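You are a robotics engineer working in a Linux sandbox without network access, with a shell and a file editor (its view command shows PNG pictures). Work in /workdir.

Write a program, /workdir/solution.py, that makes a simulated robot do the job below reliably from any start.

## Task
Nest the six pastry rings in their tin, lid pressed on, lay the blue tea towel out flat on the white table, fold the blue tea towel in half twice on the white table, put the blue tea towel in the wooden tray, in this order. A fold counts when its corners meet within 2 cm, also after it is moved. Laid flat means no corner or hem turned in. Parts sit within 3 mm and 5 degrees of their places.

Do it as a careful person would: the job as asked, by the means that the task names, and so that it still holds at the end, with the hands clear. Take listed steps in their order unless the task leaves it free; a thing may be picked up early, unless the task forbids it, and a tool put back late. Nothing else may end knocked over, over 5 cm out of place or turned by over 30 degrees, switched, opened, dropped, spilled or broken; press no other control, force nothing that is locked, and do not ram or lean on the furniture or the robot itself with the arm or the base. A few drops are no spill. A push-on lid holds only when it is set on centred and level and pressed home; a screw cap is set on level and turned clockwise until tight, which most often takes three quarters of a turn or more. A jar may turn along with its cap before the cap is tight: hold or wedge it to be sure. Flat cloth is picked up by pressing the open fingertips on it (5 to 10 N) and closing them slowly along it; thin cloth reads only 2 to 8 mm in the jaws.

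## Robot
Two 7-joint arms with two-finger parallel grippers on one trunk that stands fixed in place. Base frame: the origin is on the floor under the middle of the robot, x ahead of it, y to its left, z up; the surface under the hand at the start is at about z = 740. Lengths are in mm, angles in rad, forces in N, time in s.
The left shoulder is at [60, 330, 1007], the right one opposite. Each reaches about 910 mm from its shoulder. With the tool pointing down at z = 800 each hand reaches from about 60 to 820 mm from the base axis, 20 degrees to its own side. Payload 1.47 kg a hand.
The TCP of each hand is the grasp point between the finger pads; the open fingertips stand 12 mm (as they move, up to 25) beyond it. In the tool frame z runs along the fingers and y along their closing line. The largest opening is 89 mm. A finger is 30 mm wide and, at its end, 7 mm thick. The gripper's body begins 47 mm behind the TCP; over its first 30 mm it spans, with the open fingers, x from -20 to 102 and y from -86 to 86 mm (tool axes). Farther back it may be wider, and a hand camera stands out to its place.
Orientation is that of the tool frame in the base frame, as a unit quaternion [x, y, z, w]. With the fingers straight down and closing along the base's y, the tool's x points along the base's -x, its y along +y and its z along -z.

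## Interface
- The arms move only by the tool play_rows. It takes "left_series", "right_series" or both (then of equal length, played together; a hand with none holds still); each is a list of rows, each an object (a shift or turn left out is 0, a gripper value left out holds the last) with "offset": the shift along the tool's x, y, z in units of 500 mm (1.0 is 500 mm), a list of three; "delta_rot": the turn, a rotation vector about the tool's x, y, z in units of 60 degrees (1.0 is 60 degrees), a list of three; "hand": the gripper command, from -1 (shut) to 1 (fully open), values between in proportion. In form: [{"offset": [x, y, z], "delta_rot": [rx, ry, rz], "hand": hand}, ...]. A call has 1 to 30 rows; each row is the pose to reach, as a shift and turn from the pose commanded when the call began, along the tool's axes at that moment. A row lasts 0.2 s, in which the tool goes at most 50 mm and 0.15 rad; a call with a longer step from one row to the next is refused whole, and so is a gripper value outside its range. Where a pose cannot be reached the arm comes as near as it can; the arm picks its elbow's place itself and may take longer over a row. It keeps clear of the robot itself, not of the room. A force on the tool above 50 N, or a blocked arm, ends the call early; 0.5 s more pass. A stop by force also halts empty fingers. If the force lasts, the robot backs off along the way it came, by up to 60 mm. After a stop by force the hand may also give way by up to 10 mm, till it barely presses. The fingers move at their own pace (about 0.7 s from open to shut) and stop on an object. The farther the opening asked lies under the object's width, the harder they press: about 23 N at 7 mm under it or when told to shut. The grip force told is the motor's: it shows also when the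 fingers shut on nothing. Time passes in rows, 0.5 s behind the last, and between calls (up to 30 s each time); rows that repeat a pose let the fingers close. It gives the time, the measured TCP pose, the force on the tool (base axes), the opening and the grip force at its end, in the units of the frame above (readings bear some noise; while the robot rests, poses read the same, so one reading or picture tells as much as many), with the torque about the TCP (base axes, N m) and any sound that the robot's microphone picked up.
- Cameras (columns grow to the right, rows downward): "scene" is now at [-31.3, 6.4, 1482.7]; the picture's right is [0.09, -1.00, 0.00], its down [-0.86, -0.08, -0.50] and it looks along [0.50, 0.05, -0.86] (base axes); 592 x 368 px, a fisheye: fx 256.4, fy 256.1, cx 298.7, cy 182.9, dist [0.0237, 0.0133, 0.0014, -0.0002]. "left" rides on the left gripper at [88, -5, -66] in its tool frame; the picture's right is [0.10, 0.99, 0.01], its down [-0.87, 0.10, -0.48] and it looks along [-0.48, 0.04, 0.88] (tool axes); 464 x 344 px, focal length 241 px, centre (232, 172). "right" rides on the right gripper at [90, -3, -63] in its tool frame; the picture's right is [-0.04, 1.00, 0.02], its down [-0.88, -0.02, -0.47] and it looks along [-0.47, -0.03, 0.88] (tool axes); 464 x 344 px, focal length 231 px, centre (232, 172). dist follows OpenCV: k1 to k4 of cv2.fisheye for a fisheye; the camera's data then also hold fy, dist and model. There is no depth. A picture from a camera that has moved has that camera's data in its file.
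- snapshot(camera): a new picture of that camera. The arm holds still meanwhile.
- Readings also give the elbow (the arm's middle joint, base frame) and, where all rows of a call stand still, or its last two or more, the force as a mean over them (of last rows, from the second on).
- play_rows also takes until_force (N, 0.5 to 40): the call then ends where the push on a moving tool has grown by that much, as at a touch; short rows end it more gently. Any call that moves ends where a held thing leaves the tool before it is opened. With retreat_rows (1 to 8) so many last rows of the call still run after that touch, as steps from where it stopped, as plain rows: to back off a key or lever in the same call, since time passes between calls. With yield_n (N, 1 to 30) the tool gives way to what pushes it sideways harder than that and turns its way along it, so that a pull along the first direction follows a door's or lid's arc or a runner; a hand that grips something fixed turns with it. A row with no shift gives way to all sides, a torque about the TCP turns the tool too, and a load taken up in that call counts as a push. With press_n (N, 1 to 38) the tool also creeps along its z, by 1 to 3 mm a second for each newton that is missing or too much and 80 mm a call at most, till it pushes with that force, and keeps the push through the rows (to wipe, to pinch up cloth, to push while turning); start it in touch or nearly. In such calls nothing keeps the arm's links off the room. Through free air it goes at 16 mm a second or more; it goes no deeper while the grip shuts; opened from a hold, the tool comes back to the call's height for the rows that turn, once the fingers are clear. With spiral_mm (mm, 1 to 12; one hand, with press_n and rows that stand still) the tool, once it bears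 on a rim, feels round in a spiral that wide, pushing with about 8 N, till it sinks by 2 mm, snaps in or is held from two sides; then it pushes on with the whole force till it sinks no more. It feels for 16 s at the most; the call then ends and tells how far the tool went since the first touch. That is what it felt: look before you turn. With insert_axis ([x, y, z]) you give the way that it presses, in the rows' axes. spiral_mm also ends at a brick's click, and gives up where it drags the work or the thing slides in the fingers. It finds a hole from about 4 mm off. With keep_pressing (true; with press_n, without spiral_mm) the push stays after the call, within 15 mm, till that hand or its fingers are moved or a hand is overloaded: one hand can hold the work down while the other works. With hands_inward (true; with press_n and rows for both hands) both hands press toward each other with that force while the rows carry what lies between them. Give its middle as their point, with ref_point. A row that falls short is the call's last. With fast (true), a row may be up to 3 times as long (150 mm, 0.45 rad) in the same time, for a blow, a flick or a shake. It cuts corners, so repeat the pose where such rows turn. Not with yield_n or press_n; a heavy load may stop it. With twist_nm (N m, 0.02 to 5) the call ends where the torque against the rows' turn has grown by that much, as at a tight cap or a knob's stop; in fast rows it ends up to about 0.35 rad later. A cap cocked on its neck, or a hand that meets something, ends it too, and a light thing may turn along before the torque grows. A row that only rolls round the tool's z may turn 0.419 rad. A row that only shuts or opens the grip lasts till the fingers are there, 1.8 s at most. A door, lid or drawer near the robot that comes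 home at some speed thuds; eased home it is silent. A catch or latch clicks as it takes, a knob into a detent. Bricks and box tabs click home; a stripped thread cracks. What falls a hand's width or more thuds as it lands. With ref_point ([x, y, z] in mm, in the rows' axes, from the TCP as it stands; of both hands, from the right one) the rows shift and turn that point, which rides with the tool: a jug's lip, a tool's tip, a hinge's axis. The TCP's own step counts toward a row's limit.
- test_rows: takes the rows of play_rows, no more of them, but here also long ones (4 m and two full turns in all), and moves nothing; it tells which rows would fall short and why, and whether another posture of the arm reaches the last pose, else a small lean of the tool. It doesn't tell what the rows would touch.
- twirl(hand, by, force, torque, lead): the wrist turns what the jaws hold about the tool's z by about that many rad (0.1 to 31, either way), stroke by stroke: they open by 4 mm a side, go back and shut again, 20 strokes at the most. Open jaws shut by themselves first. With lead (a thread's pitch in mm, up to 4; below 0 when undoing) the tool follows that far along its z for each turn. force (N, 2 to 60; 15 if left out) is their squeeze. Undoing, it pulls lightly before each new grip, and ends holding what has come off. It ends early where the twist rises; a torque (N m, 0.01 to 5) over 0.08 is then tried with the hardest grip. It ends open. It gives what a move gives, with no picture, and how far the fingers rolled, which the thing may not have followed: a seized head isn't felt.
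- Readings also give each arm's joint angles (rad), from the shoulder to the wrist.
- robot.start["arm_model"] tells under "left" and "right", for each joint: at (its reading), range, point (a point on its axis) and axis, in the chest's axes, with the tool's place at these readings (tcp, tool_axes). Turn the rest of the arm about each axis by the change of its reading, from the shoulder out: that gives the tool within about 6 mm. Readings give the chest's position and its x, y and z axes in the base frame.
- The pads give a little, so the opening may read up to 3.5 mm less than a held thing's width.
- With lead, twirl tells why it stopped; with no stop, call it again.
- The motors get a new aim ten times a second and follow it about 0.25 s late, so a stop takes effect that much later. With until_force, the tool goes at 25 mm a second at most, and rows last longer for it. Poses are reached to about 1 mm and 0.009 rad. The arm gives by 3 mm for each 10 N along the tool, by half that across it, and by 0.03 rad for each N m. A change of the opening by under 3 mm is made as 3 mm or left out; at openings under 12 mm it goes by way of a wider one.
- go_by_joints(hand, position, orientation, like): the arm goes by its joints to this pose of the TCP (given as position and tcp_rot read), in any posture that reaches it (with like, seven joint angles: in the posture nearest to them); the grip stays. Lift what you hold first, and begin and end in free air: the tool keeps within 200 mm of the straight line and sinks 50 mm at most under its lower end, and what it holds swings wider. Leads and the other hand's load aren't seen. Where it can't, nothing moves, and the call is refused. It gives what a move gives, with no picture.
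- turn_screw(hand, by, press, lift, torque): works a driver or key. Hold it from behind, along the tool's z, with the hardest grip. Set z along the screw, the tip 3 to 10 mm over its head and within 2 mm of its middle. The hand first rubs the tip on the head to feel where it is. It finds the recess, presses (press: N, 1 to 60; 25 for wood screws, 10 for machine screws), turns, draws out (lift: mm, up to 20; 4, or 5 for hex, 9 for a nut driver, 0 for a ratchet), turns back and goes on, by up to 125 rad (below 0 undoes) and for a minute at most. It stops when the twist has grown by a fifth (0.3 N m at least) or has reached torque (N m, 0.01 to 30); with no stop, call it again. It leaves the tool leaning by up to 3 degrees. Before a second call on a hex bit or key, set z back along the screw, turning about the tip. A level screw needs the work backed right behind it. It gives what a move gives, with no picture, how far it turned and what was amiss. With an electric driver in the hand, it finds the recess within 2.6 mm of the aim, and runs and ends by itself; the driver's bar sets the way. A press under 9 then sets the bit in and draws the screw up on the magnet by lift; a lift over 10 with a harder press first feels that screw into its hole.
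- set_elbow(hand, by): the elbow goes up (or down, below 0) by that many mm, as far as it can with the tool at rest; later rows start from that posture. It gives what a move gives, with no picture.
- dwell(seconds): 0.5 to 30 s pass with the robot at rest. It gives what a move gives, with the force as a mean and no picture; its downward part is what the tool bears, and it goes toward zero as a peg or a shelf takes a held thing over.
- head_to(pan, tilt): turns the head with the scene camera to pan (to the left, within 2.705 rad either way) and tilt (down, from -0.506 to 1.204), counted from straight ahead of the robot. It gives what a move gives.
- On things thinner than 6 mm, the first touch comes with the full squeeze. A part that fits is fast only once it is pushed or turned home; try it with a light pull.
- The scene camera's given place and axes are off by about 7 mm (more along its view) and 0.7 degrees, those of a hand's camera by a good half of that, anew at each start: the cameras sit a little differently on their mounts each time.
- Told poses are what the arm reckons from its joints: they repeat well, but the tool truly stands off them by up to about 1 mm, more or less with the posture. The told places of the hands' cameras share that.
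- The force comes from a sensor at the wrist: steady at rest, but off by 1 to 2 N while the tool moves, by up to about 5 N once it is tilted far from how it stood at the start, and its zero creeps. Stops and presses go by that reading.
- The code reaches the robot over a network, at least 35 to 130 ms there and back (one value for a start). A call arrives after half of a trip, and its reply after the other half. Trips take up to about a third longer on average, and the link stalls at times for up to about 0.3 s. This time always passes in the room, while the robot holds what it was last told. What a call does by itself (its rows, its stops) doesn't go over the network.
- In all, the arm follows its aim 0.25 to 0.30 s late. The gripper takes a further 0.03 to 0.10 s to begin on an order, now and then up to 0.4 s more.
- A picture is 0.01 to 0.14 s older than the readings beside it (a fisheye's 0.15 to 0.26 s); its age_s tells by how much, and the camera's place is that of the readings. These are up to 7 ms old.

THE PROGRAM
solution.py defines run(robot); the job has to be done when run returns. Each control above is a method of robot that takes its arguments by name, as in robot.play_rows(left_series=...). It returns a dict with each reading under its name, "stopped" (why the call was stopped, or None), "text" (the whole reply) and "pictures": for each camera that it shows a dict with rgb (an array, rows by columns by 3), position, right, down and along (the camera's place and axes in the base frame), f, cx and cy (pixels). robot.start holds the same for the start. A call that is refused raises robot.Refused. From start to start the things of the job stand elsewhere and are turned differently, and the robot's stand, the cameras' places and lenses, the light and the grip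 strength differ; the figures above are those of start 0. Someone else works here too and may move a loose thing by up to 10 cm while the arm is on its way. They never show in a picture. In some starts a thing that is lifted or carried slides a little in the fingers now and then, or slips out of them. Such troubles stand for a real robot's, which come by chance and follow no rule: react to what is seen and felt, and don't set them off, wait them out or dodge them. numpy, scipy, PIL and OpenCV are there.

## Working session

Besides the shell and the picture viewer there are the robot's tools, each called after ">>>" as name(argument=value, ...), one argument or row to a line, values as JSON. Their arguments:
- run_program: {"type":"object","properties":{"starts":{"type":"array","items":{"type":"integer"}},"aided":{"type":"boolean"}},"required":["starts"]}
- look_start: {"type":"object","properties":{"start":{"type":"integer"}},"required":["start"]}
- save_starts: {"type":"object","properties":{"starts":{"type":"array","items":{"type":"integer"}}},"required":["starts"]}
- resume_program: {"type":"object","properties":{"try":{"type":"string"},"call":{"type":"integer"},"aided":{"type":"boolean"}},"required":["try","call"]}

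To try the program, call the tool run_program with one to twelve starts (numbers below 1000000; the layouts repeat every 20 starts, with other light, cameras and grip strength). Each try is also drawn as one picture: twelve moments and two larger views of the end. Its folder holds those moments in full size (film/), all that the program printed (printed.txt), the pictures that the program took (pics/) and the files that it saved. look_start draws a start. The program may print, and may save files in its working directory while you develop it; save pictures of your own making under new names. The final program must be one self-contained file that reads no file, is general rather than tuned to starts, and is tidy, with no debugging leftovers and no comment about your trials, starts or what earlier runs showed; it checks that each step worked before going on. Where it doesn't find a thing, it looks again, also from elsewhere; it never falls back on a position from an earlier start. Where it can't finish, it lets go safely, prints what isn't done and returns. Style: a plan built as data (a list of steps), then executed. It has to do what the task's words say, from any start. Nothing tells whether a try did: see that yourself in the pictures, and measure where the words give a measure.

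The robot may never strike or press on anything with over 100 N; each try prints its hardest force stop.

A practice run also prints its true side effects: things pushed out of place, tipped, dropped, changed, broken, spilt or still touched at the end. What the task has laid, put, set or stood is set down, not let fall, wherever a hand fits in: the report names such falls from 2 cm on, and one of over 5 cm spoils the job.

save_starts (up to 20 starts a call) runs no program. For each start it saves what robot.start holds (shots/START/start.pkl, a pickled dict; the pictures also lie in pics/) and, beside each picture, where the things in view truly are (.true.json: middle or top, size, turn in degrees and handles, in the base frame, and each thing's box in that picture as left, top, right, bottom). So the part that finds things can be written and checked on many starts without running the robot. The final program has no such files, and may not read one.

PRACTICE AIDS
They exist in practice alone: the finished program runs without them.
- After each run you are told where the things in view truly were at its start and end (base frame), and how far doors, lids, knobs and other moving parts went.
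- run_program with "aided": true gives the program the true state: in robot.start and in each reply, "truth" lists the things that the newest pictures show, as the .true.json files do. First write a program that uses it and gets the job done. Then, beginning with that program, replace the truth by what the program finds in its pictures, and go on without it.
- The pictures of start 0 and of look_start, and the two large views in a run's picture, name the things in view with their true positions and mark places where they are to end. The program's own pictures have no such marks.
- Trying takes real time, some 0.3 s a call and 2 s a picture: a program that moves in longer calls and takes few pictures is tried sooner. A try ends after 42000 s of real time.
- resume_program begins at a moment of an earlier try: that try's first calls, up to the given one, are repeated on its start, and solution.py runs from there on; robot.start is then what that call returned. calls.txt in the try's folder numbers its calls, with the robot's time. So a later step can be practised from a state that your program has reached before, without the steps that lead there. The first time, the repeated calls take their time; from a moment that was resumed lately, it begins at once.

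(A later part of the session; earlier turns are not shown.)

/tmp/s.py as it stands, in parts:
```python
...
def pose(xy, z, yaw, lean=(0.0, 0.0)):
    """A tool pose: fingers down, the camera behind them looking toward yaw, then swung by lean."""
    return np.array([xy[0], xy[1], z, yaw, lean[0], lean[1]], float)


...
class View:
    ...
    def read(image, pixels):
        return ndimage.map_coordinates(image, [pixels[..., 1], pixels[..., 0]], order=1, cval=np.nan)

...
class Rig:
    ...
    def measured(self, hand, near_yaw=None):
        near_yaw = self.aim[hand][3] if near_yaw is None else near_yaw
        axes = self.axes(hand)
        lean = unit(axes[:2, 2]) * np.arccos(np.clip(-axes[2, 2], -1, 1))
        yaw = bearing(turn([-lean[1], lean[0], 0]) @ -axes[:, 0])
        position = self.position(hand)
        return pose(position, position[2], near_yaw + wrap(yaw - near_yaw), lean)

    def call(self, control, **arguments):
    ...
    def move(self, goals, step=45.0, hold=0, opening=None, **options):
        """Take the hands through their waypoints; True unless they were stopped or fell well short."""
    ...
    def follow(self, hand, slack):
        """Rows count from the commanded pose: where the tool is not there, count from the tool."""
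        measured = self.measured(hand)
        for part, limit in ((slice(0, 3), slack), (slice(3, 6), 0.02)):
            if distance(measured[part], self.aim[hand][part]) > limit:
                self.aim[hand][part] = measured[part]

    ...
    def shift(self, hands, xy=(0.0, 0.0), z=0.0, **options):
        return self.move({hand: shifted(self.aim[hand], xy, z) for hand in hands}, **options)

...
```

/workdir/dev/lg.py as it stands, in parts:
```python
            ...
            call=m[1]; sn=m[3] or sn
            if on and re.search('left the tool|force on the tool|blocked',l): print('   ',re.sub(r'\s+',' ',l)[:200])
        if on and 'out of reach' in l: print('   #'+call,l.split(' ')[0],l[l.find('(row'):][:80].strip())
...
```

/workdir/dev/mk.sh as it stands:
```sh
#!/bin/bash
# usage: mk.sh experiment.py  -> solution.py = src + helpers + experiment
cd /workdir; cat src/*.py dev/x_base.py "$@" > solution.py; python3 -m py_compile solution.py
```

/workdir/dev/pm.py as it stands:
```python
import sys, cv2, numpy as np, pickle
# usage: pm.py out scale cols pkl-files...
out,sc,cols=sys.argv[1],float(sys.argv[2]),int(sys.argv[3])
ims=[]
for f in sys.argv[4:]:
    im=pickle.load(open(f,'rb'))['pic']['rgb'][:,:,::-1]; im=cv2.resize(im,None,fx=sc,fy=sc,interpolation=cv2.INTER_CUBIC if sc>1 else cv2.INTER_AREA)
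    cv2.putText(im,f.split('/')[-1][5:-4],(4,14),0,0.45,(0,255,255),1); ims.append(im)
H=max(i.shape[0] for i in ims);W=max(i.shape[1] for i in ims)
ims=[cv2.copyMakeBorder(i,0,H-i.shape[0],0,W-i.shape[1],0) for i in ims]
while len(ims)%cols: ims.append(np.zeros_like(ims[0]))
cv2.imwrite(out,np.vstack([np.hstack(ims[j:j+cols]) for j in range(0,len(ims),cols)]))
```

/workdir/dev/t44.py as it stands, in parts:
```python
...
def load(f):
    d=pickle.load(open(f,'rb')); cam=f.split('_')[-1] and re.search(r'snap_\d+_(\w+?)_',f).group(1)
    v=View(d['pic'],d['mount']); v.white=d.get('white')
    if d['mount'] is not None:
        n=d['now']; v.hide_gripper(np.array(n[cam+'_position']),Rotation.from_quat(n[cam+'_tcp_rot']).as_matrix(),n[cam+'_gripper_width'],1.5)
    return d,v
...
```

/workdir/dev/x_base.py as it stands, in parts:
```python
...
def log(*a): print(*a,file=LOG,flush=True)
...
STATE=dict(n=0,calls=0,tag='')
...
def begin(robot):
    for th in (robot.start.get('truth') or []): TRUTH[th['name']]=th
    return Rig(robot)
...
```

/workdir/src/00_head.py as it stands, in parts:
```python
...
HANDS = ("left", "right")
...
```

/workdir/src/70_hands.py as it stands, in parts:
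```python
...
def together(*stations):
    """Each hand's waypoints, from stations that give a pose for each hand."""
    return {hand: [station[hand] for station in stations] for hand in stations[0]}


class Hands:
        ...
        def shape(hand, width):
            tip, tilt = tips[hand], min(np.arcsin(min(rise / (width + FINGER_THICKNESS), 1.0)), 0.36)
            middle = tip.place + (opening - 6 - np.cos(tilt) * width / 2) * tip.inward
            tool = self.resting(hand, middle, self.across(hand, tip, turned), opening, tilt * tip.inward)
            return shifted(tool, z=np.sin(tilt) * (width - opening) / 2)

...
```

```bash
cd /workdir && f(){ grep -m1 -B$2 "^STUCK \(an arm\|the robot\)" runs/100_start$1/log.txt | grep -v "snap\|^<" | sed -e 's/joints allow a turn about the tool.s z of//' -e 's/out of reach, approached as far as the arm can//' | cut -c1-230; echo; }; f 110 14; f 115 22; f 109 24
```

```text
  #354 set_ 0 {'hand': 'left', 'by': 200} t=641 real 4.3  REACH _elbow: [68.0, 279.1, 1300.0]
left hand : row 1
right_position: [253.8, -140.1, 862.1]
right_tcp_rot: [0.967, -0.059, 0.017, -0.246]
right_contact_force: [-0.3, -0.5, 0.2]
right_wrist_  ('l', [280.2, 77.5, 773.6], [-0.3, 1.1, -0.2], 4.4)
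  #355 set_ 0 {'hand': 'right', 'by': 200} t=642 real 4.3  REACH ow: [-137.9, -345.9, 1228.9]
right hand : row 1
chest position: [0.0, 0.1, 1007.2]
chest axes: [[1.0, 0.0, 0.0], [0.0, 1.0, 0.0], [0.0, 0.0, 1.0]]
head pan, tilt: [-0.002, 0.901]  ('r', [253.8, -140.1, 862.1], [-0.3, -0.6, 0.3], 88.8)
  #356 play 6  t=643 real 4.0  REACH ow: [-137.9, -345.9, 1228.9]
right hand : row 1 (row 1: the arm would meet the robot's body; short by 19.0 mm and 0.0 rad)
right : [0.0, -0.349  ('r', [253.8, -140.1, 862.1], [-0.2, -0.5, 0.3], 88.8)
STUCK an arm did not get to its place

right hand : row 5 (row 5: the arm would meet the other arm; short by 13.0 mm and 0.087 rad)
right : [0.0, -4.189]  ('r', [212.1, 118.2, 820.8], [0.9, 0.4, 0.5], 88.8)
  #455 play 3  t=832 real 0.5  REACH bow: [-16.0, -119.2, 1203.0]
right hand : row 1 (row 1: the arm would meet the other arm; short by 11.0 mm and 0.105 rad)
right : [0.0, -4.189]  ('r', [212.2, 118.1, 821.1], [1.0, 0.4, 0.6], 88.8)
  #456 set_ 0 {'hand': 'left', 'by': 200} t=833 real 0.6  REACH _elbow: [97.9, 299.9, 1300.9]
left hand : row 1
right_position: [212.2, 118.1, 821.1]
right_tcp_rot: [0.98, 0.042, 0.009, 0.197]
right_contact_force: [1.0, 0.3, 0.7]
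right_wrist_torque  ('l', [443.9, 152.0, 872.7], [-0.2, 0.1, -0.1], 88.8)
  #457 set_ 0 {'hand': 'right', 'by': 200} t=834 real 0.9  REACH lbow: [71.0, -144.7, 1240.0]
right hand : row 1
chest position: [0.1, 0.1, 1007.1]
chest axes: [[1.0, 0.0, 0.0], [0.0, 1.0, 0.0], [0.0, 0.0, 1.0]]
head pan, tilt: [0.0, 0.901]  ('r', [212.3, 117.8, 821.9], [0.8, 0.3, 0.6], 88.8)
  #458 play 3  t=835 real 0.5  REACH lbow: [69.9, -134.0, 1231.1]
right hand : row 1 (row 1: the arm would meet the other arm; short by 6.0 mm and 0.052 rad)
right : [0.349, -4.189  ('r', [212.7, 116.2, 816.0], [1.1, 0.5, 0.6], 88.8)
  #459 play 2  t=836 real 0.5  REACH lbow: [68.9, -133.0, 1230.2]
right hand : row 1 (row 1: the arm would meet the other arm; short by 15.0 mm and 0.052 rad)
right : [0.0, -4.189]  ('r', [212.5, 115.2, 813.8], [0.9, 0.3, 0.5], 88.8)
STUCK an arm did not get to its place

  #649 play 22  t=1269 real 3.8  REACH elbow: [354.8, 371.1, 1015.9]
left hand : row 21 (row 21: joint 6, 7 at its end (1 is at the shoulder); short by 6.0 mm and 0.105 rad)
right_position: [394.2, -217.6, 907.0]
right_tcp_  ('l', [411.3, 48.8, 905.4], [-1.6, -0.9, -0.9], 88.3) ('r', [394.2, -217.6, 907.0], [-0.6, 0.3, 0.2], 88.3)
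  #650 play 2  t=1270 real 0.6  REACH elbow: [354.9, 372.1, 1017.1]
left hand : row 1 (row 1: joint 6, 7 at its end (1 is at the shoulder); short by 7.0 mm and 0.105 rad)
right_position: [394.3, -217.4, 908.8]
right_tcp_ro  ('l', [410.9, 48.8, 905.5], [-1.5, -0.9, -0.5], 88.3) ('r', [394.3, -217.4, 908.8], [-0.6, 0.0, 0.2], 88.8)
  #651 set_ 0 {'hand': 'left', 'by': 200} t=1270 real 0.6  REACH elbow: [354.9, 372.1, 1017.1]
left hand : row 1
right_position: [394.2, -217.4, 908.7]
right_tcp_rot: [0.726, 0.665, 0.128, -0.12]
right_contact_force: [-0.8, -0.1, 0.2]
right_wrist_to  ('l', [410.9, 48.8, 905.5], [-1.7, -0.9, -0.6], 88.3)
  #652 set_ 0 {'hand': 'right', 'by': 200} t=1272 real 0.9  REACH elbow: [4.9, -366.0, 1297.0]
right hand : row 1
chest position: [0.0, -0.1, 1007.1]
chest axes: [[1.0, 0.0, 0.0], [0.0, 1.0, 0.0001], [0.0, -0.0001, 1.0]]
head pan, tilt: [-0.002, 0.90  ('r', [394.2, -217.6, 908.7], [-0.7, 0.2, 0.4], 88.8)
  #653 play 2  t=1272 real 0.6  REACH elbow: [354.0, 371.8, 1017.9]
left hand : row 1 (row 1: joint 6, 7 at its end (1 is at the shoulder); short by 7.0 mm and 0.105 rad)
right_position: [394.3, -217.4, 908.7]
right_tcp_ro  ('l', [410.1, 48.8, 906.7], [-1.6, -0.8, -0.7], 88.3) ('r', [394.3, -217.4, 908.7], [-0.7, 0.0, 0.3], 88.8)
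STUCK an arm did not get to its place
```

```bash
cd /workdir && cat > dev/rl.py <<'E'
# compact log: rl.py run_start from to   (or: reach = list all reach events)
import sys,re
def entries(d):
    t=open('runs/%s_start%s/log.txt'%tuple(d.split('_'))).read()
    return re.split(r'\n(?=  #|< |STUCK|STEP|TOWEL|STATE|  !)',t)
def short(e):
    if not e.startswith('  #'): return e[:int(W)]
    head=re.match(r'  (#\d+ \w+ \d+)',e).group(1); why=re.search(r'(\w+) hand out of reach[^(]*\((row[^;]*; short by [^)]*)\)',e); el=re.search(r'REACH \w*: (\[.*?\])',e)
    hs=' '.join('%s%s f%s o%s'%(h,[round(float(x)) for x in p.split(',')],[round(float(x)) for x in f.split(',')],o) for h,p,f,o in re.findall(r"\('(\w)', \[(.*?)\], \[(.*?)\], ([\d.]+)\)",e))
    return ' '.join([head,hs.replace(', ',','),('!%s %s elbow%s'%(why.group(1),why.group(2),el.group(1)) if why else ''),'LEFT' if 'left the tool' in e else ''])
W=110
if sys.argv[1]=='reach':
    for d in sys.argv[2:]:
        d=d.replace('runs/','').replace('start',''); E=entries(d); last=-9
        for i,e in enumerate(E):
            if 'short by' in e:
                if i-last>6: print(d,next((x.split()[1] for x in E[i:] if x.startswith('< ') or x.startswith('STUCK')),''),short(e).replace('(1 is at the shoulder)','').replace('the arm would meet',''))
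                last=i
else:
    n=0
    for e in entries(sys.argv[1]):
        m=re.match(r'  #(\d+)',e); n=int(m.group(1)) if m else n
        if int(sys.argv[2])<=n<=int(sys.argv[3]) and ' snap ' not in e[:20] and not e.startswith('< fit'): print(short(e))
E
python3 dev/rl.py reach runs/100_start* | sed 's/ f\[[^]]*\] o[0-9.]*//g' | cut -c1-200
```

```text
100_101 an #345 play 29 l[208,180,884] r[216,-125,880] !right row 25:  the robot's body; short by 10.0 mm and 0.105 rad elbow[-177.9, -381.9, 1178.9] 
100_101 an #384 play 29 l[207,180,884] r[216,-124,879] !right row 25:  the robot's body; short by 10.0 mm and 0.105 rad elbow[-180.0, -372.1, 1177.9] 
100_101 an #423 play 29 l[202,155,868] r[197,-131,869] !right row 27: joint 2, 4 at its end ; short by 12.0 mm and 0.105 rad elbow[78.9, -603.0, 889.9] 
100_101 an #462 play 29 l[204,155,868] r[196,-131,870] !right row 27: joint 2, 4 at its end ; short by 10.0 mm and 0.087 rad elbow[83.0, -603.9, 893.0] 
100_108 the #337 play 29 l[208,165,879] r[224,-136,872] !right row 26:  the robot's body; short by 5.0 mm and 0.052 rad elbow[-173.9, -343.9, 1190.0] 
100_108 the #379 play 29 l[209,166,880] r[224,-136,874] !right row 26:  the robot's body; short by 5.0 mm and 0.052 rad elbow[-177.8, -337.1, 1186.2] 
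100_108 the #421 play 29 l[205,166,877] r[224,-138,874] !right row 26:  the robot's body; short by 5.0 mm and 0.052 rad elbow[-179.0, -337.0, 1184.0] 
100_108 an #463 play 29 l[205,155,870] r[219,-139,871] !right row 27:  the robot's body; short by 11.0 mm and 0.122 rad elbow[-175.2, -354.1, 1188.0] 
100_109 an #649 play 22 l[411,49,905] r[394,-218,907] !left row 21: joint 6, 7 at its end ; short by 6.0 mm and 0.105 rad elbow[354.8, 371.1, 1015.9] 
100_110 an #353 play 6 r[254,-140,862] !right row 1:  the robot's body; short by 19.0 mm and 0.0 rad elbow[-137.9, -345.9, 1228.9] 
100_115 an #454 play 7 r[212,118,821] !right row 5:  the other arm; short by 13.0 mm and 0.087 rad elbow[-16.2, -119.0, 1202.1] 
```

```bash
cd /workdir && python3 dev/rl.py 100_109 622 700 | sed 's/(1 is at the shoulder)//' | cut -c1-175 | head -70; python3 dev/rl.py 100_115 449 454 | cut -c1-175
```

```text
< sheet (., 1, 20) -> (Sheet([[207, -238], [439, -257], [461, 77], [229, 93]] blunt[2, 3, 3, 5] sides[232, 335
< slide_to_edge (., 1) -> [[207.2, -238.9], [439.4, -257.3], [461.9, 77.1], [229.5, 93.7]] TOWEL [[204, -234, 
#623 play 19 l[519,-94,908] f[0,-1,0] o88.8 r[231,-69,910] f[-1,0,0] o88.8  
#624 play 7 l[461,78,860] f[0,-1,0] o88.8 r[229,94,859] f[0,0,1] o88.8  
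#625 play 7 r[239,74,774] f[-1,0,0] o88.8  
#626 play 7 r[239,74,741] f[-1,0,0] o88.8  
#627 play 11 r[234,24,774] f[-1,0,0] o88.8  
#628 play 8 r[239,70,764] f[-1,0,2] o3.5  
< clasp (., right, [229.5, 93.7], 1) -> [240.6, 92.8] (88.80, 3.50)
#629 play 5 l[447,68,763] f[0,0,0] o45.9  
#630 play 14 l[438,54,763] f[0,1,8] o8.4  
#631 play 1 l[432,54,780] f[0,-1,0] o2.7  
< scoop (., {left:Tip([461.9, 77.1] to-139 a1.57)}, 1.50, 46, 1.50) -> None (2.70, 3.20)
#632 play 30 l[398,15,1095] f[-1,-1,-1] o2.7 r[358,-174,1095] f[-1,0,0] o2.4  
#633 play 1 l[384,19,1095] f[-1,-1,-1] o2.7 r[368,-176,1095] f[-1,0,0] o2.4  
#634 play 28 l[575,4,883] f[-1,-1,0] o2.7 r[562,-193,886] f[-1,0,0] o2.4  
< lying_end (.) -> Frame([278.9, -167.1] -19.7) TOWEL [[253, -84, 742], [458, -15, 749], [563, -179, 882], [32
#637 play 12 l[472,-5,870] f[-1,-1,-1] o2.7 r[412,-196,871] f[0,0,0] o2.4  
< lying_end (.) -> Frame([265.9, -115.5] 0.8) TOWEL [[253, -84, 742], [458, -19, 746], [417, -183, 867], [327,
#640 play 16 l[301,104,812] f[-1,-2,0] o2.4 r[312,-98,808] f[0,0,0] o2.4  
#641 play 6 l[277,101,776] f[-1,-2,0] o2.4 r[290,-97,778] f[0,0,0] o2.4  
#642 play 1 l[277,101,776] f[-1,-2,0] o29.7 r[290,-97,778] f[-1,0,0] o29.7  
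#643 play 2 l[253,101,807] f[-1,-1,0] o69.7 r[264,-98,808] f[0,0,0] o69.7  
#644 play 5 l[310,101,889] f[-1,-1,0] o69.7 r[322,-96,890] f[-1,0,0] o69.7  
#645 play 9 r[299,-81,787] f[0,0,0] o0.0  
#646 play 7 r[277,-103,773] f[0,0,0] o0.0  
#647 play 12 r[277,-103,763] f[-2,0,6] o0.0  
#648 play 3 r[276,-105,826] f[-1,0,0] o0.0  
< press (., {right:Tip([265.9, -115.5] to46 a1.57)}) -> None (69.70, 0.00)
< fold_again (.) -> None TOWEL [[255, -91, 737], [426, 21, 755], [249, -89, 740], [378, -200, 742]] open 0.27
#649 play 22 l[411,49,905] f[-2,-1,-1] o88.3 r[394,-218,907] f[-1,0,0] o88.3 !left row 21: joint 6, 7 at its end ; short by 6.0 mm and 0.105 rad elbow[354.8, 371.1, 1015.9] 
#650 play 2 l[411,49,906] f[-2,-1,0] o88.3 r[394,-217,909] f[-1,0,0] o88.8 !left row 1: joint 6, 7 at its end ; short by 7.0 mm and 0.105 rad elbow[354.9, 372.1, 1017.1] 
#651 set_ 0 l[411,49,906] f[-2,-1,-1] o88.3  
#652 set_ 0 r[394,-218,909] f[-1,0,0] o88.8  
#653 play 2 l[410,49,907] f[-2,-1,-1] o88.3 r[394,-217,909] f[-1,0,0] o88.8 !left row 1: joint 6, 7 at its end ; short by 7.0 mm and 0.105 rad elbow[354.0, 371.8, 1017.9] 
STUCK an arm did not get to its place
#654 play 13 l[366,166,953] f[-1,-1,0] o88.3 r[341,-313,971] f[-1,0,0] o88.3 !left row 5: joint 6, 7 at its end ; short by 45.0 mm and 0.035 rad elbow[315.8, 470.0, 1065.8] 
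#655 set_ 0 l[366,166,953] f[-1,-1,0] o88.3  
#656 set_ 0 r[342,-313,971] f[-1,0,0] o88.8  
#657 play 10 l[361,175,958] f[-2,-1,0] o88.3 r[341,-312,971] f[-1,0,0] o88.8 !left row 2: joint 6, 7 at its end ; short by 34.0 mm and 0.017 rad elbow[309.1, 478.0, 1075.0] 
#658 play 10 l[356,184,961] f[-1,-1,0] o88.3 r[331,-334,985] f[-1,0,0] o88.3 !left row 2: joint 6, 7 at its end ; short by 33.0 mm and 0.017 rad elbow[305.1, 484.0, 1076.9] 
#659 set_ 0 l[356,184,961] f[-1,-1,0] o88.3  
#660 set_ 0 r[331,-334,985] f[-1,0,0] o88.8  
#661 play 10 l[357,186,962] f[-1,-1,0] o88.3 r[330,-333,984] f[0,0,0] o88.3 !left row 2: joint 6, 7 at its end ; short by 32.0 mm and 0.017 rad elbow[303.0, 485.0, 1082.2] 
STUCK an arm did not get to its place
#662 play 5 l[366,167,958] f[-1,-1,0] o88.3 r[354,-304,970] f[0,0,0] o88.3 !left row 1: joint 6, 7 at its end ; short by 21.0 mm and 0.017 rad elbow[313.8, 470.1, 1076.1] 
#663 set_ 0 l[366,167,958] f[-1,-1,0] o88.3  
#664 set_ 0 r[354,-305,971] f[-1,0,0] o88.8  
#665 play 5 l[372,158,955] f[-1,-1,0] o88.3 r[354,-306,970] f[0,0,0] o88.8 !left row 1: joint 6, 7 at its end ; short by 11.0 mm and 0.017 rad elbow[317.9, 463.2, 1072.0] 
STUCK the robot refused: row 1 steps farther than a row can; nothing moved
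#666 play 6 l[373,155,956] f[-1,-1,0] o88.3 r[384,-289,980] f[-1,0,0] o88.8 !left row 1: joint 6, 7 at its end ; short by 37.0 mm and 0.035 rad elbow[320.1, 460.0, 1073.9] 
#667 set_ 0 l[373,155,956] f[-1,-1,0] o88.3  
#668 set_ 0 r[383,-289,980] f[-1,0,0] o88.8  
#669 play 6 l[376,152,957] f[-1,-1,0] o88.3 r[383,-289,980] f[-1,0,0] o88.8 !left row 1: joint 6, 7 at its end ; short by 33.0 mm and 0.035 rad elbow[321.0, 455.9, 1075.0] 
STUCK an arm did not get to its place

#449 play 5 l[421,130,939] f[0,0,0] o88.8 r[445,-139,942] f[1,-1,0] o88.8  
< sheet (., 1, 20) -> (Sheet([[235, -197], [467, -179], [444, 152], [212, 132]] blunt[2, 2, 3, 1] sides[232, 3
< slide_to_edge (., 1) -> [[235.1, -197.1], [467.5, -179.2], [444.4, 152.3], [212.2, 132.5]] TOWEL [[212, 131,
#452 play 19 l[518,3,922] f[0,0,0] o88.8 r[230,-23,923] f[1,0,1] o88.8  
#453 play 6 l[444,152,873] f[0,0,0] o88.8 r[215,133,875] f[1,-1,1] o88.8  
#454 play 7 r[212,118,821] f[1,0,0] o88.8 !right row 5: the arm would meet the other arm; short by 13.0 mm and 0.087 rad elbow[-16.2, -119.0, 1202.1] 
```

```bash
cd /workdir && python3 dev/rl.py 100_101 270 292 | cut -c1-175; grep "^< fit_sheet" runs/100_start101/log.txt | sed -n '7,10p' | cut -c1-260; ls runs/100_start101/snap_0{7,8}* | tr '\n' ' ' | sed 's#runs/100_start101/##g'; python3 dev/pm.py view/a.png 1 3 runs/100_start101/snap_0{73,77,79}*
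```

```text
#270 play 2 l[408,105,930] f[0,0,0] o88.8 r[385,-160,930] f[-1,0,0] o88.8  
< sheet (., 1, 20) -> (Sheet([[282, -187], [517, -202], [543, 125], [309, 146]] blunt[5, 9, 1, 5] sides[235, 3
  ! clearance 16 slack 302
#273 play 6 l[390,107,769] f[0,0,0] o40.5 r[368,-162,770] f[-1,0,0] o40.5  
  ! clearance 16 slack 315
#274 play 19 l[275,107,765] f[0,0,2] o38.3 r[269,-114,778] f[-1,1,0] o40.5  
  ! clearance -23 slack 393
#275 play 2 l[274,108,824] f[0,0,0] o38.3 r[270,-114,838] f[0,0,0] o40.5  
  ! clearance -2 slack 296
#276 play 5 l[406,106,931] f[0,0,0] o88.8 r[386,-161,931] f[-1,-1,0] o88.8  
< sheet (., 1, 20) -> (Sheet([[201, -192], [434, -183], [432, 144], [199, 136]] blunt[21, 2, 4, 1] sides[232, 
  ! clearance 16 slack 316
#279 play 8 l[276,111,770] f[0,0,0] o40.0 r[287,-160,770] f[0,0,0] o40.5  
  ! clearance 15 slack 403
#280 play 11 l[274,108,765] f[0,0,2] o40.0 r[266,-135,775] f[-1,0,0] o40.5  
  ! clearance -6 slack 396
#281 play 2 l[274,108,824] f[0,0,0] o40.0 r[265,-137,833] f[0,0,0] o40.5  
  ! clearance 12 slack 296
#282 play 5 l[407,104,930] f[0,0,0] o88.8 r[384,-162,930] f[-1,0,0] o88.8  
< sheet (., 1, 20) -> (Sheet([[186, -188], [419, -188], [434, 140], [201, 140]] blunt[13, 1, 6, 1] sides[232, 
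  ! clearance 16 slack 316
#285 play 8 l[276,111,770] f[0,0,0] o40.0 r[275,-160,770] f[0,0,0] o39.7  
  ! clearance 16 slack 404
#286 play 10 l[274,108,764] f[0,1,4] o40.0 r[258,-150,770] f[-1,0,-1] o39.7  
  ! clearance 7 slack 395
#287 play 2 l[274,108,823] f[0,0,0] o40.0 r[252,-160,823] f[-1,0,0] o39.7  
#288 play 5 l[406,104,930] f[0,0,0] o88.8 r[384,-162,930] f[-1,0,0] o88.8  
< sheet (., 1, 20) -> (Sheet([[170, -181], [402, -194], [434, 132], [201, 141]] blunt[3, 0, 5, 1] sides[232, 3
< slide_to_edge (., 1) -> [[170.1, -181.8], [402.8, -194.9], [434.7, 132.2], [201.9, 141.7]] TOWEL [[200, 140,
#291 play 19 l[479,-36,912] f[0,0,0] o88.8 r[190,-11,912] f[0,0,0] o88.8  
#292 play 7 l[433,131,862] f[0,0,0] o88.8 r[201,140,863] f[-1,0,0] o88.8  
< fit_sheet (array(571, 2), -0.09) -> Sheet([[282, -188], [517, -202], [543, 125], [309, 146]] blunt[5, 9, 1, 4] sides[235, 328, 235, 335] flaw8.6) TOWEL [[313, 145, 739], [292, -188, 749], [289, -187, 754], [312, 141, 749]] open 0.51
< fit_sheet (array(571, 2), -0.09) -> Sheet([[282, -187], [517, -202], [543, 125], [309, 146]] blunt[5, 9, 1, 5] sides[235, 329, 234, 334] flaw9.3) TOWEL [[313, 145, 739], [292, -188, 749], [289, -187, 754], [312, 141, 749]] open 0.51
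< fit_sheet (array(556, 2), -0.09) -> Sheet([[192, -192], [434, -183], [432, 144], [220, 137]] blunt[21, 2, 4, 1] sides[241, 328, 211, 330] flaw21.1) TOWEL [[199, 136, 734], [219, -192, 749], [196, -169, 746], [197, 133, 741]] open 0.49
< fit_sheet (array(548, 2), -0.09) -> Sheet([[192, -188], [419, -188], [434, 140], [220, 140]] blunt[13, 1, 6, 1] sides[226, 328, 213, 330] flaw13.2) TOWEL [[199, 138, 733], [206, -188, 750], [179, -157, 743], [196, 135, 739]] open 0.49
snap_070_left_sheet.pkl snap_071_right_sheet.pkl snap_072_left_sheet.pkl snap_073_right_sheet.pkl snap_074_left_sheet.pkl snap_075_right_sheet.pkl snap_076_left_sheet.pkl snap_077_right_sheet.pkl snap_078_left_sheet.pkl snap_079_right_sheet.pkl snap_080_left_sheet.pkl snap_081_right_sheet.pkl snap_082_left_lying_end.pkl snap_083_right_lying_end.pkl snap_084_left_lying_end.pkl snap_085_right_lying_end.pkl snap_086_left_sheet.pkl snap_087_right_sheet.pkl snap_088_left_sheet.pkl snap_089_right_sheet.pkl 
```

View /workdir/view/a.png

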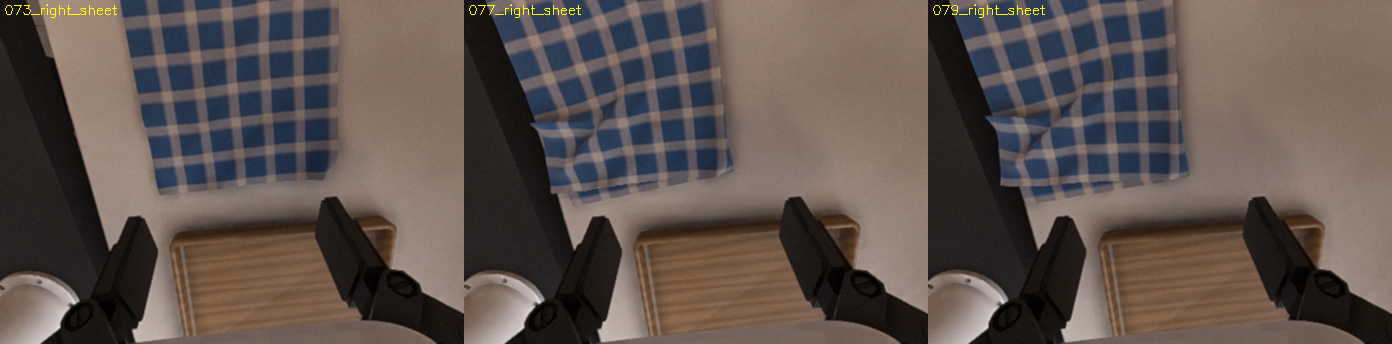

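```bash
cd /workdir && cat > dev/t46.py <<'E'
import pickle,glob,sys,numpy as np
if len(sys.argv)==1:
    s=pickle.load(open('shots/0/start.pkl','rb'))
    for h in ('left','right'): print(h,s['arm_model'][h])
for a in sys.argv[1:]:
    r,n0,n1,h=a.split(':')
    for n in range(int(n0),int(n1),2):
        f=glob.glob('runs/%s_start%s/snap_%03d*'%(*r.split('_'),n))[0]; d=pickle.load(open(f,'rb'))['now']
        print(f.split('snap_')[1][:-4],np.round(d[h+'_position']),np.round(d[h+'_joint angles'],1),np.round(d[h+'_elbow']))
E
python3 dev/t46.py; python3 dev/t46.py 100_101:55:90:right 100_109:146:160:left
```

```text
left {'at': [1.40516, -0.83636, -0.74421, 2.12005, -0.53041, 1.68686, -2.35672], 'range': [[-3.05433, 3.05433], [-2.02458, 2.05949], [-3.05433, 3.05433], [-0.05236, 3.15905], [-3.05433, 3.05433], [-1.65806, 3.10669], [-3.05433, 3.05433]], 'point': [[60.0, 330.0, 0.0], [60.0, 330.0, 0.0], [24.2, 544.5, 196.4], [63.5, 524.8, 225.0], [326.5, 317.7, 331.1], [326.5, 317.7, 331.1], [380.3, 264.0, 234.1]], 'axis': [[0.0, 0.0, -1.0], [0.9863, 0.1648, 0.0], [0.1223, -0.732, -0.6702], [0.6507, 0.5691, -0.5028], [-0.7031, 0.7016, -0.1157], [0.7064, 0.7078, -0.0003], [0.0003, 0.0002, 1.0]], 'slides': [False, False, False, False, False, False, False], 'tcp': [380.3, 264.0, 84.3], 'tool_axes': [[-1.0, -0.0004, 0.0003], [-0.0004, 1.0, -0.0002], [-0.0003, -0.0002, -1.0]]}
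right {'at': [0.40317, -0.01344, 0.07138, 1.83347, 0.00122, 1.32191, -2.66634], 'range': [[-3.05433, 3.05433], [-2.02458, 2.05949], [-3.05433, 3.05433], [-0.05236, 3.15905], [-3.05433, 3.05433], [-1.65806, 3.10669], [-3.05433, 3.05433]], 'point': [[60.0, -330.0, 0.0], [60.0, -330.0, 0.0], [56.4, -331.5, 293.0], [103.1, -307.6, 293.7], [415.3, -147.2, 284.3], [415.3, -147.2, 284.3], [482.9, -112.5, 187.3]], 'axis': [[0.0, 0.0, 1.0], [-0.3924, 0.9198, 0.0], [-0.0123, -0.0053, 0.9999], [-0.4569, 0.8895, -0.001], [0.8621, 0.4426, -0.2467], [-0.4567, 0.8896, 0.0002], [-0.0005, 0.0, -1.0]], 'slides': [False, False, False, False, False, False, False], 'tcp': [482.8, -112.5, 37.5], 'tool_axes': [[-1.0, 0.0009, 0.0005], [0.0009, 1.0, 0.0], [-0.0005, 0.0, -1.0]]}
055_left_take_corners [ 415. -164.  960.] [ 0.  -0.4  0.2  2.4  0.5  1.  -1.5] [   7. -318. 1300.]
057_scene_after_hang [ 374. -168. 1247.] [ 0.  -0.3  0.3  1.5  0.1  1.9 -1.1] [  33. -314. 1303.]
059_right_after_lay_flat [ 665. -194.  812.] [ 0.2  0.5  0.   2.  -0.4  0.3 -0.1] [ 245. -291. 1237.]
061_right_sheet [ 465. -168. 1021.] [-0.2 -0.2  0.3  2.2  0.5  1.1 -1.5] [  39. -309. 1303.]
063_right_sheet [ 465. -167. 1021.] [-0.1 -0.2  0.3  2.2  0.4  1.1 -1.5] [  41. -315. 1304.]
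065_right_sheet [ 465. -167. 1020.] [-0.4 -0.3  0.6  2.2  0.5  1.2 -1.5] [  35. -286. 1300.]
067_right_sheet [ 464. -168. 1020.] [-0.5 -0.3  0.6  2.2  0.6  1.2 -1.6] [  33. -280. 1299.]
069_right_sheet [ 464. -168. 1020.] [-0.5 -0.3  0.7  2.2  0.6  1.2 -1.6] [  34. -275. 1298.]
071_right_sheet [ 464. -168. 1020.] [-0.5 -0.3  0.7  2.2  0.6  1.2 -1.6] [  34. -276. 1299.]
073_right_sheet [ 385. -161.  930.] [-0.6 -0.6  0.8  2.6  0.9  1.1 -1.8] [ -33. -213. 1265.]
075_right_sheet [ 385. -160.  930.] [-0.6 -0.6  0.9  2.6  0.9  1.1 -1.8] [ -33. -213. 1265.]
077_right_sheet [ 386. -161.  931.] [-0.4 -0.5  0.7  2.6  0.8  1.  -1.7] [ -26. -251. 1281.]
079_right_sheet [ 384. -162.  930.] [-0.4 -0.5  0.6  2.6  0.7  1.  -1.7] [ -27. -265. 1284.]
081_right_sheet [ 384. -162.  930.] [-0.3 -0.5  0.6  2.6  0.7  1.  -1.7] [ -25. -271. 1286.]
083_right_lying_end [ 524. -140.  886.] [ 0.4  0.2  0.   2.   0.   0.9 -1.1] [ 160. -289. 1284.]
085_right_lying_end [ 423. -153.  871.] [ 0.4 -0.1  0.   2.4  0.   0.8 -1.1] [  87. -316. 1303.]
087_right_sheet [ 355. -158.  910.] [ 0.9 -0.5 -0.5  2.7  0.1  0.7 -1.2] [   5. -431. 1282.]
089_right_sheet [ 355. -158.  910.] [ 0.9 -0.5 -0.5  2.7  0.1  0.7 -1.2] [   6. -431. 1282.]
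146_right_sheet [ 527.   39. 1019.] [-0.7  0.7  1.5  1.8 -0.4  1.2 -0.8] [ 232.  419. 1233.]
148_right_sheet [448.  45. 931.] [-1.   0.4  1.6  2.2 -0.1  0.8 -1. ] [ 163.  400. 1277.]
150_right_sheet [447.  45. 928.] [-1.   0.4  1.6  2.2 -0.1  0.8 -1. ] [ 163.  401. 1277.]
152_right_sheet [447.  46. 926.] [-1.   0.5  1.6  2.2 -0.2  0.8 -0.9] [ 174.  414. 1269.]
154_right_lying_end [575.   4. 883.] [-0.1  0.6  0.7  1.7 -0.2  0.9  2.1] [ 259.  310. 1227.]
156_right_lying_end [472.  -5. 870.] [-0.2  0.4  0.9  2.  -0.1  0.8  1.9] [ 214.  319. 1262.]Traceback (most recent call last):
  File "/workdir/dev/t46.py", line 8, in <module>
    f=glob.glob('runs/%s_start%s/snap_%03d*'%(*r.split('_'),n))[0]; d=pickle.load(open(f,'rb'))['now']
      ~~~~~~~~~~~~~~~~~~~~~~~~~~~~~~~~~~~~~~~~~~~~~~~~~~~~~~~~~^^^
IndexError: list index out of range
```

```bash
cd /workdir && grep -n "^27[3-5]" runs/100_start101/calls.txt | cut -c1-400; cat > dev/z31.py <<'E'
def run(robot):
    rig=begin(robot)
    def st(t): print(t,*[(h[0],rig.measured(h).round(2).tolist(),np.round(rig.now[h+'_joint angles'],1).tolist()) for h in ('right',)],rig.now['right_elbow'],rig.now['stopped'])
    P=lambda x,z:{'left':pose((x+20,107),z,np.pi/2-0.07),'right':pose((x,-162),z,-np.pi/2-0.07)}
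    rig.move({'left':pose((350,300),1000,np.pi/2),'right':pose((385,-160),1000,-np.pi/2)})
    rig.move(P(385,930))
    rig.call('go_by_joints',hand='right',position=rig.now['right_position'],orientation=rig.now['right_tcp_rot'],like=[-0.6,-0.6,0.9,2.6,0.9,1.1,-1.8]); rig.follow('right',0); st('a')
    rig.move(together(P(310,900),P(310,800))); st('b')
    rig.move(together(P(310,800),P(252,800),P(252,800)),step=10,press_n=4.5); st('c'); print(rig.now['text'][-900:])
    rig.shift(HANDS,z=40); st('d')
E
bash dev/mk.sh dev/z31.py
```

```text
273:273 456.2 s play_rows
274:274 461.6 s play_rows
275:275 463.4 s play_rows
```

>>> run_program(
  starts=[105],
  aided=true,
)

```text
start 105: the program ran to its end; ended at 16 s after 6 calls; force stops 0; side effects: none; picture: runs/101_start105/film.png
truly, at the start (base frame, mm): smallest pastry ring middle [494.0, -46.0, 760.0], turned -124.0 degrees; very small pastry ring middle [404.0, -17.0, 760.0], turned 89.0 degrees; small pastry ring middle [413.0, -287.0, 760.0], turned -68.0 degrees; medium pastry ring middle [441.0, -185.0, 760.0], turned -72.0 degrees; large pastry ring middle [603.0, 31.0, 760.0], turned 87.0 degrees; largest pastry ring middle [478.0, -303.0, 760.0], turned -103.0 degrees; tin lid middle [455.0, 276.0, 759.0], turned -19.0 degrees; blue tea towel middle [604.0, -164.0, 769.0], its own corners [[694.0, -71.0, 746.0], [698.0, -166.0, 746.0], [481.0, -225.0, 746.0], [682.0, -138.0, 778.0]], 18% lying open; white table top [734.0, 210.0, 745.0], turned -94.0 degrees; linen tray top [579.0, -485.0, 751.0], turned -92.0 degrees; ring tin middle [637.0, 119.0, 764.0], turned -105.0 degrees; green t-shirt middle [639.0, 398.0, 773.0], its own corners (two of the hem, then the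 upper outer ends) [[686.0, 336.0, 747.0], [601.0, 380.0, 746.0], [707.0, 452.0, 746.0], [687.0, 411.0, 781.0]], the middle of its top edge [678.0, 420.0, 774.0], 22% lying open; wooden tray middle [579.0, -485.0, 760.0], turned -92.0 degrees
truly, at the end (base frame, mm): smallest pastry ring middle [494.0, -46.0, 760.0], turned -124.0 degrees; very small pastry ring middle [404.0, -17.0, 760.0], turned 89.0 degrees; small pastry ring middle [413.0, -287.0, 760.0], turned -68.0 degrees; medium pastry ring middle [441.0, -185.0, 760.0], turned -72.0 degrees; large pastry ring middle [603.0, 31.0, 760.0], turned 87.0 degrees; largest pastry ring middle [478.0, -303.0, 760.0], turned -103.0 degrees; tin lid middle [455.0, 276.0, 759.0], turned -19.0 degrees; blue tea towel middle [604.0, -164.0, 769.0], its own corners [[694.0, -71.0, 746.0], [698.0, -166.0, 746.0], [481.0, -225.0, 746.0], [682.0, -138.0, 778.0]], 18% lying open; white table top [734.0, 210.0, 745.0], turned -94.0 degrees; linen tray top [579.0, -485.0, 751.0], turned -92.0 degrees; ring tin middle [637.0, 119.0, 764.0], turned -105.0 degrees
a ('r', [385.0, -162.4, 930.3, -1.65, -0.0, -0.0], [-0.8, -0.8, 1.1, 2.4, 0.8, 1.3, -1.6]) [-38.2, -153.1, 1224.9] None
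b ('r', [309.7, -161.6, 800.1, -1.65, 0.0, 0.0], [-0.7, -0.9, 1.4, 2.7, 1.1, 1.0, -1.7]) [-79.0, -155.9, 1205.2] None
c ('r', [260.8, -127.1, 802.1, -1.59, 0.03, 0.04], [-0.4, -0.9, 1.3, 2.8, 1.2, 1.0, -1.6]) [-131.9, -203.9, 1196.1] stopped in row 8 (right hand): the arm was blocked; the commanded pose is now the measured one
, 0.0, -0.1]
left_wrist_torque: [0.02, 0.04, 0.0]
left_gripper_width: 88.8
left_grasp_force: 0.0
left_joint angles: [0.487, -0.152, 0.347, 2.824, 0.12, 0.464, -0.918]
left_elbow: [56.0, 312.0, 1304.1]
right_position: [260.8, -127.1, 802.1]
right_tcp_rot: [0.715, 0.699, 0.023, -0.002]
right_contact_force: [-0.4, 0.0, 0.0]
right_wrist_torque: [-0.01, -0.05, 0.0]
right_gripper_width: 88.8
right_grasp_force: 0.0
right_joint angles: [-0.356, -0.913, 1.323, 2.829, 1.162, 0.991, -1.571]
right_elbow: [-131.9, -203.9, 1196.1]
left joints allow a turn about the tool's z of: [2.269, -4.712]
right joints allow a turn about the tool's z of: [4.363, -3.142]
chest position: [0.1, 0.2, 1007.0]
chest axes: [[1.0, 0.0, 0.0], [0.0, 1.0, -0.0001], [0.0, 0.0001, 1.0]]
head pan, tilt: [-0.316, 1.063]
stops so far: 1
stopped in row 8 (right hand): the arm was blocked; the commanded pose is now the measured one
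d ('r', [261.1, -126.8, 842.1, -1.59, 0.03, 0.04], [-0.3, -1.0, 1.2, 2.8, 1.0, 1.1, -1.5]) [-150.8, -215.1, 1182.9] None
```

```bash
cd /workdir && ls runs/101_start105/film | tr '\n' ' '; python3 -c "
import cv2
im=cv2.imread('runs/101_start105/film.png'); print(im.shape); h=im.shape[0]; cv2.imwrite('view/a.png',cv2.resize(im,None,fx=0.7,fy=0.7,interpolation=cv2.INTER_AREA))"
```

```text
00_0s.png 01_0s.png 02_6s.png 03_6s.png 04_6s.png 05_6s.png 06_11s.png 07_11s.png 08_11s.png 09_11s.png 10_16s.png 11_16s.png (1000, 1280, 3)
```

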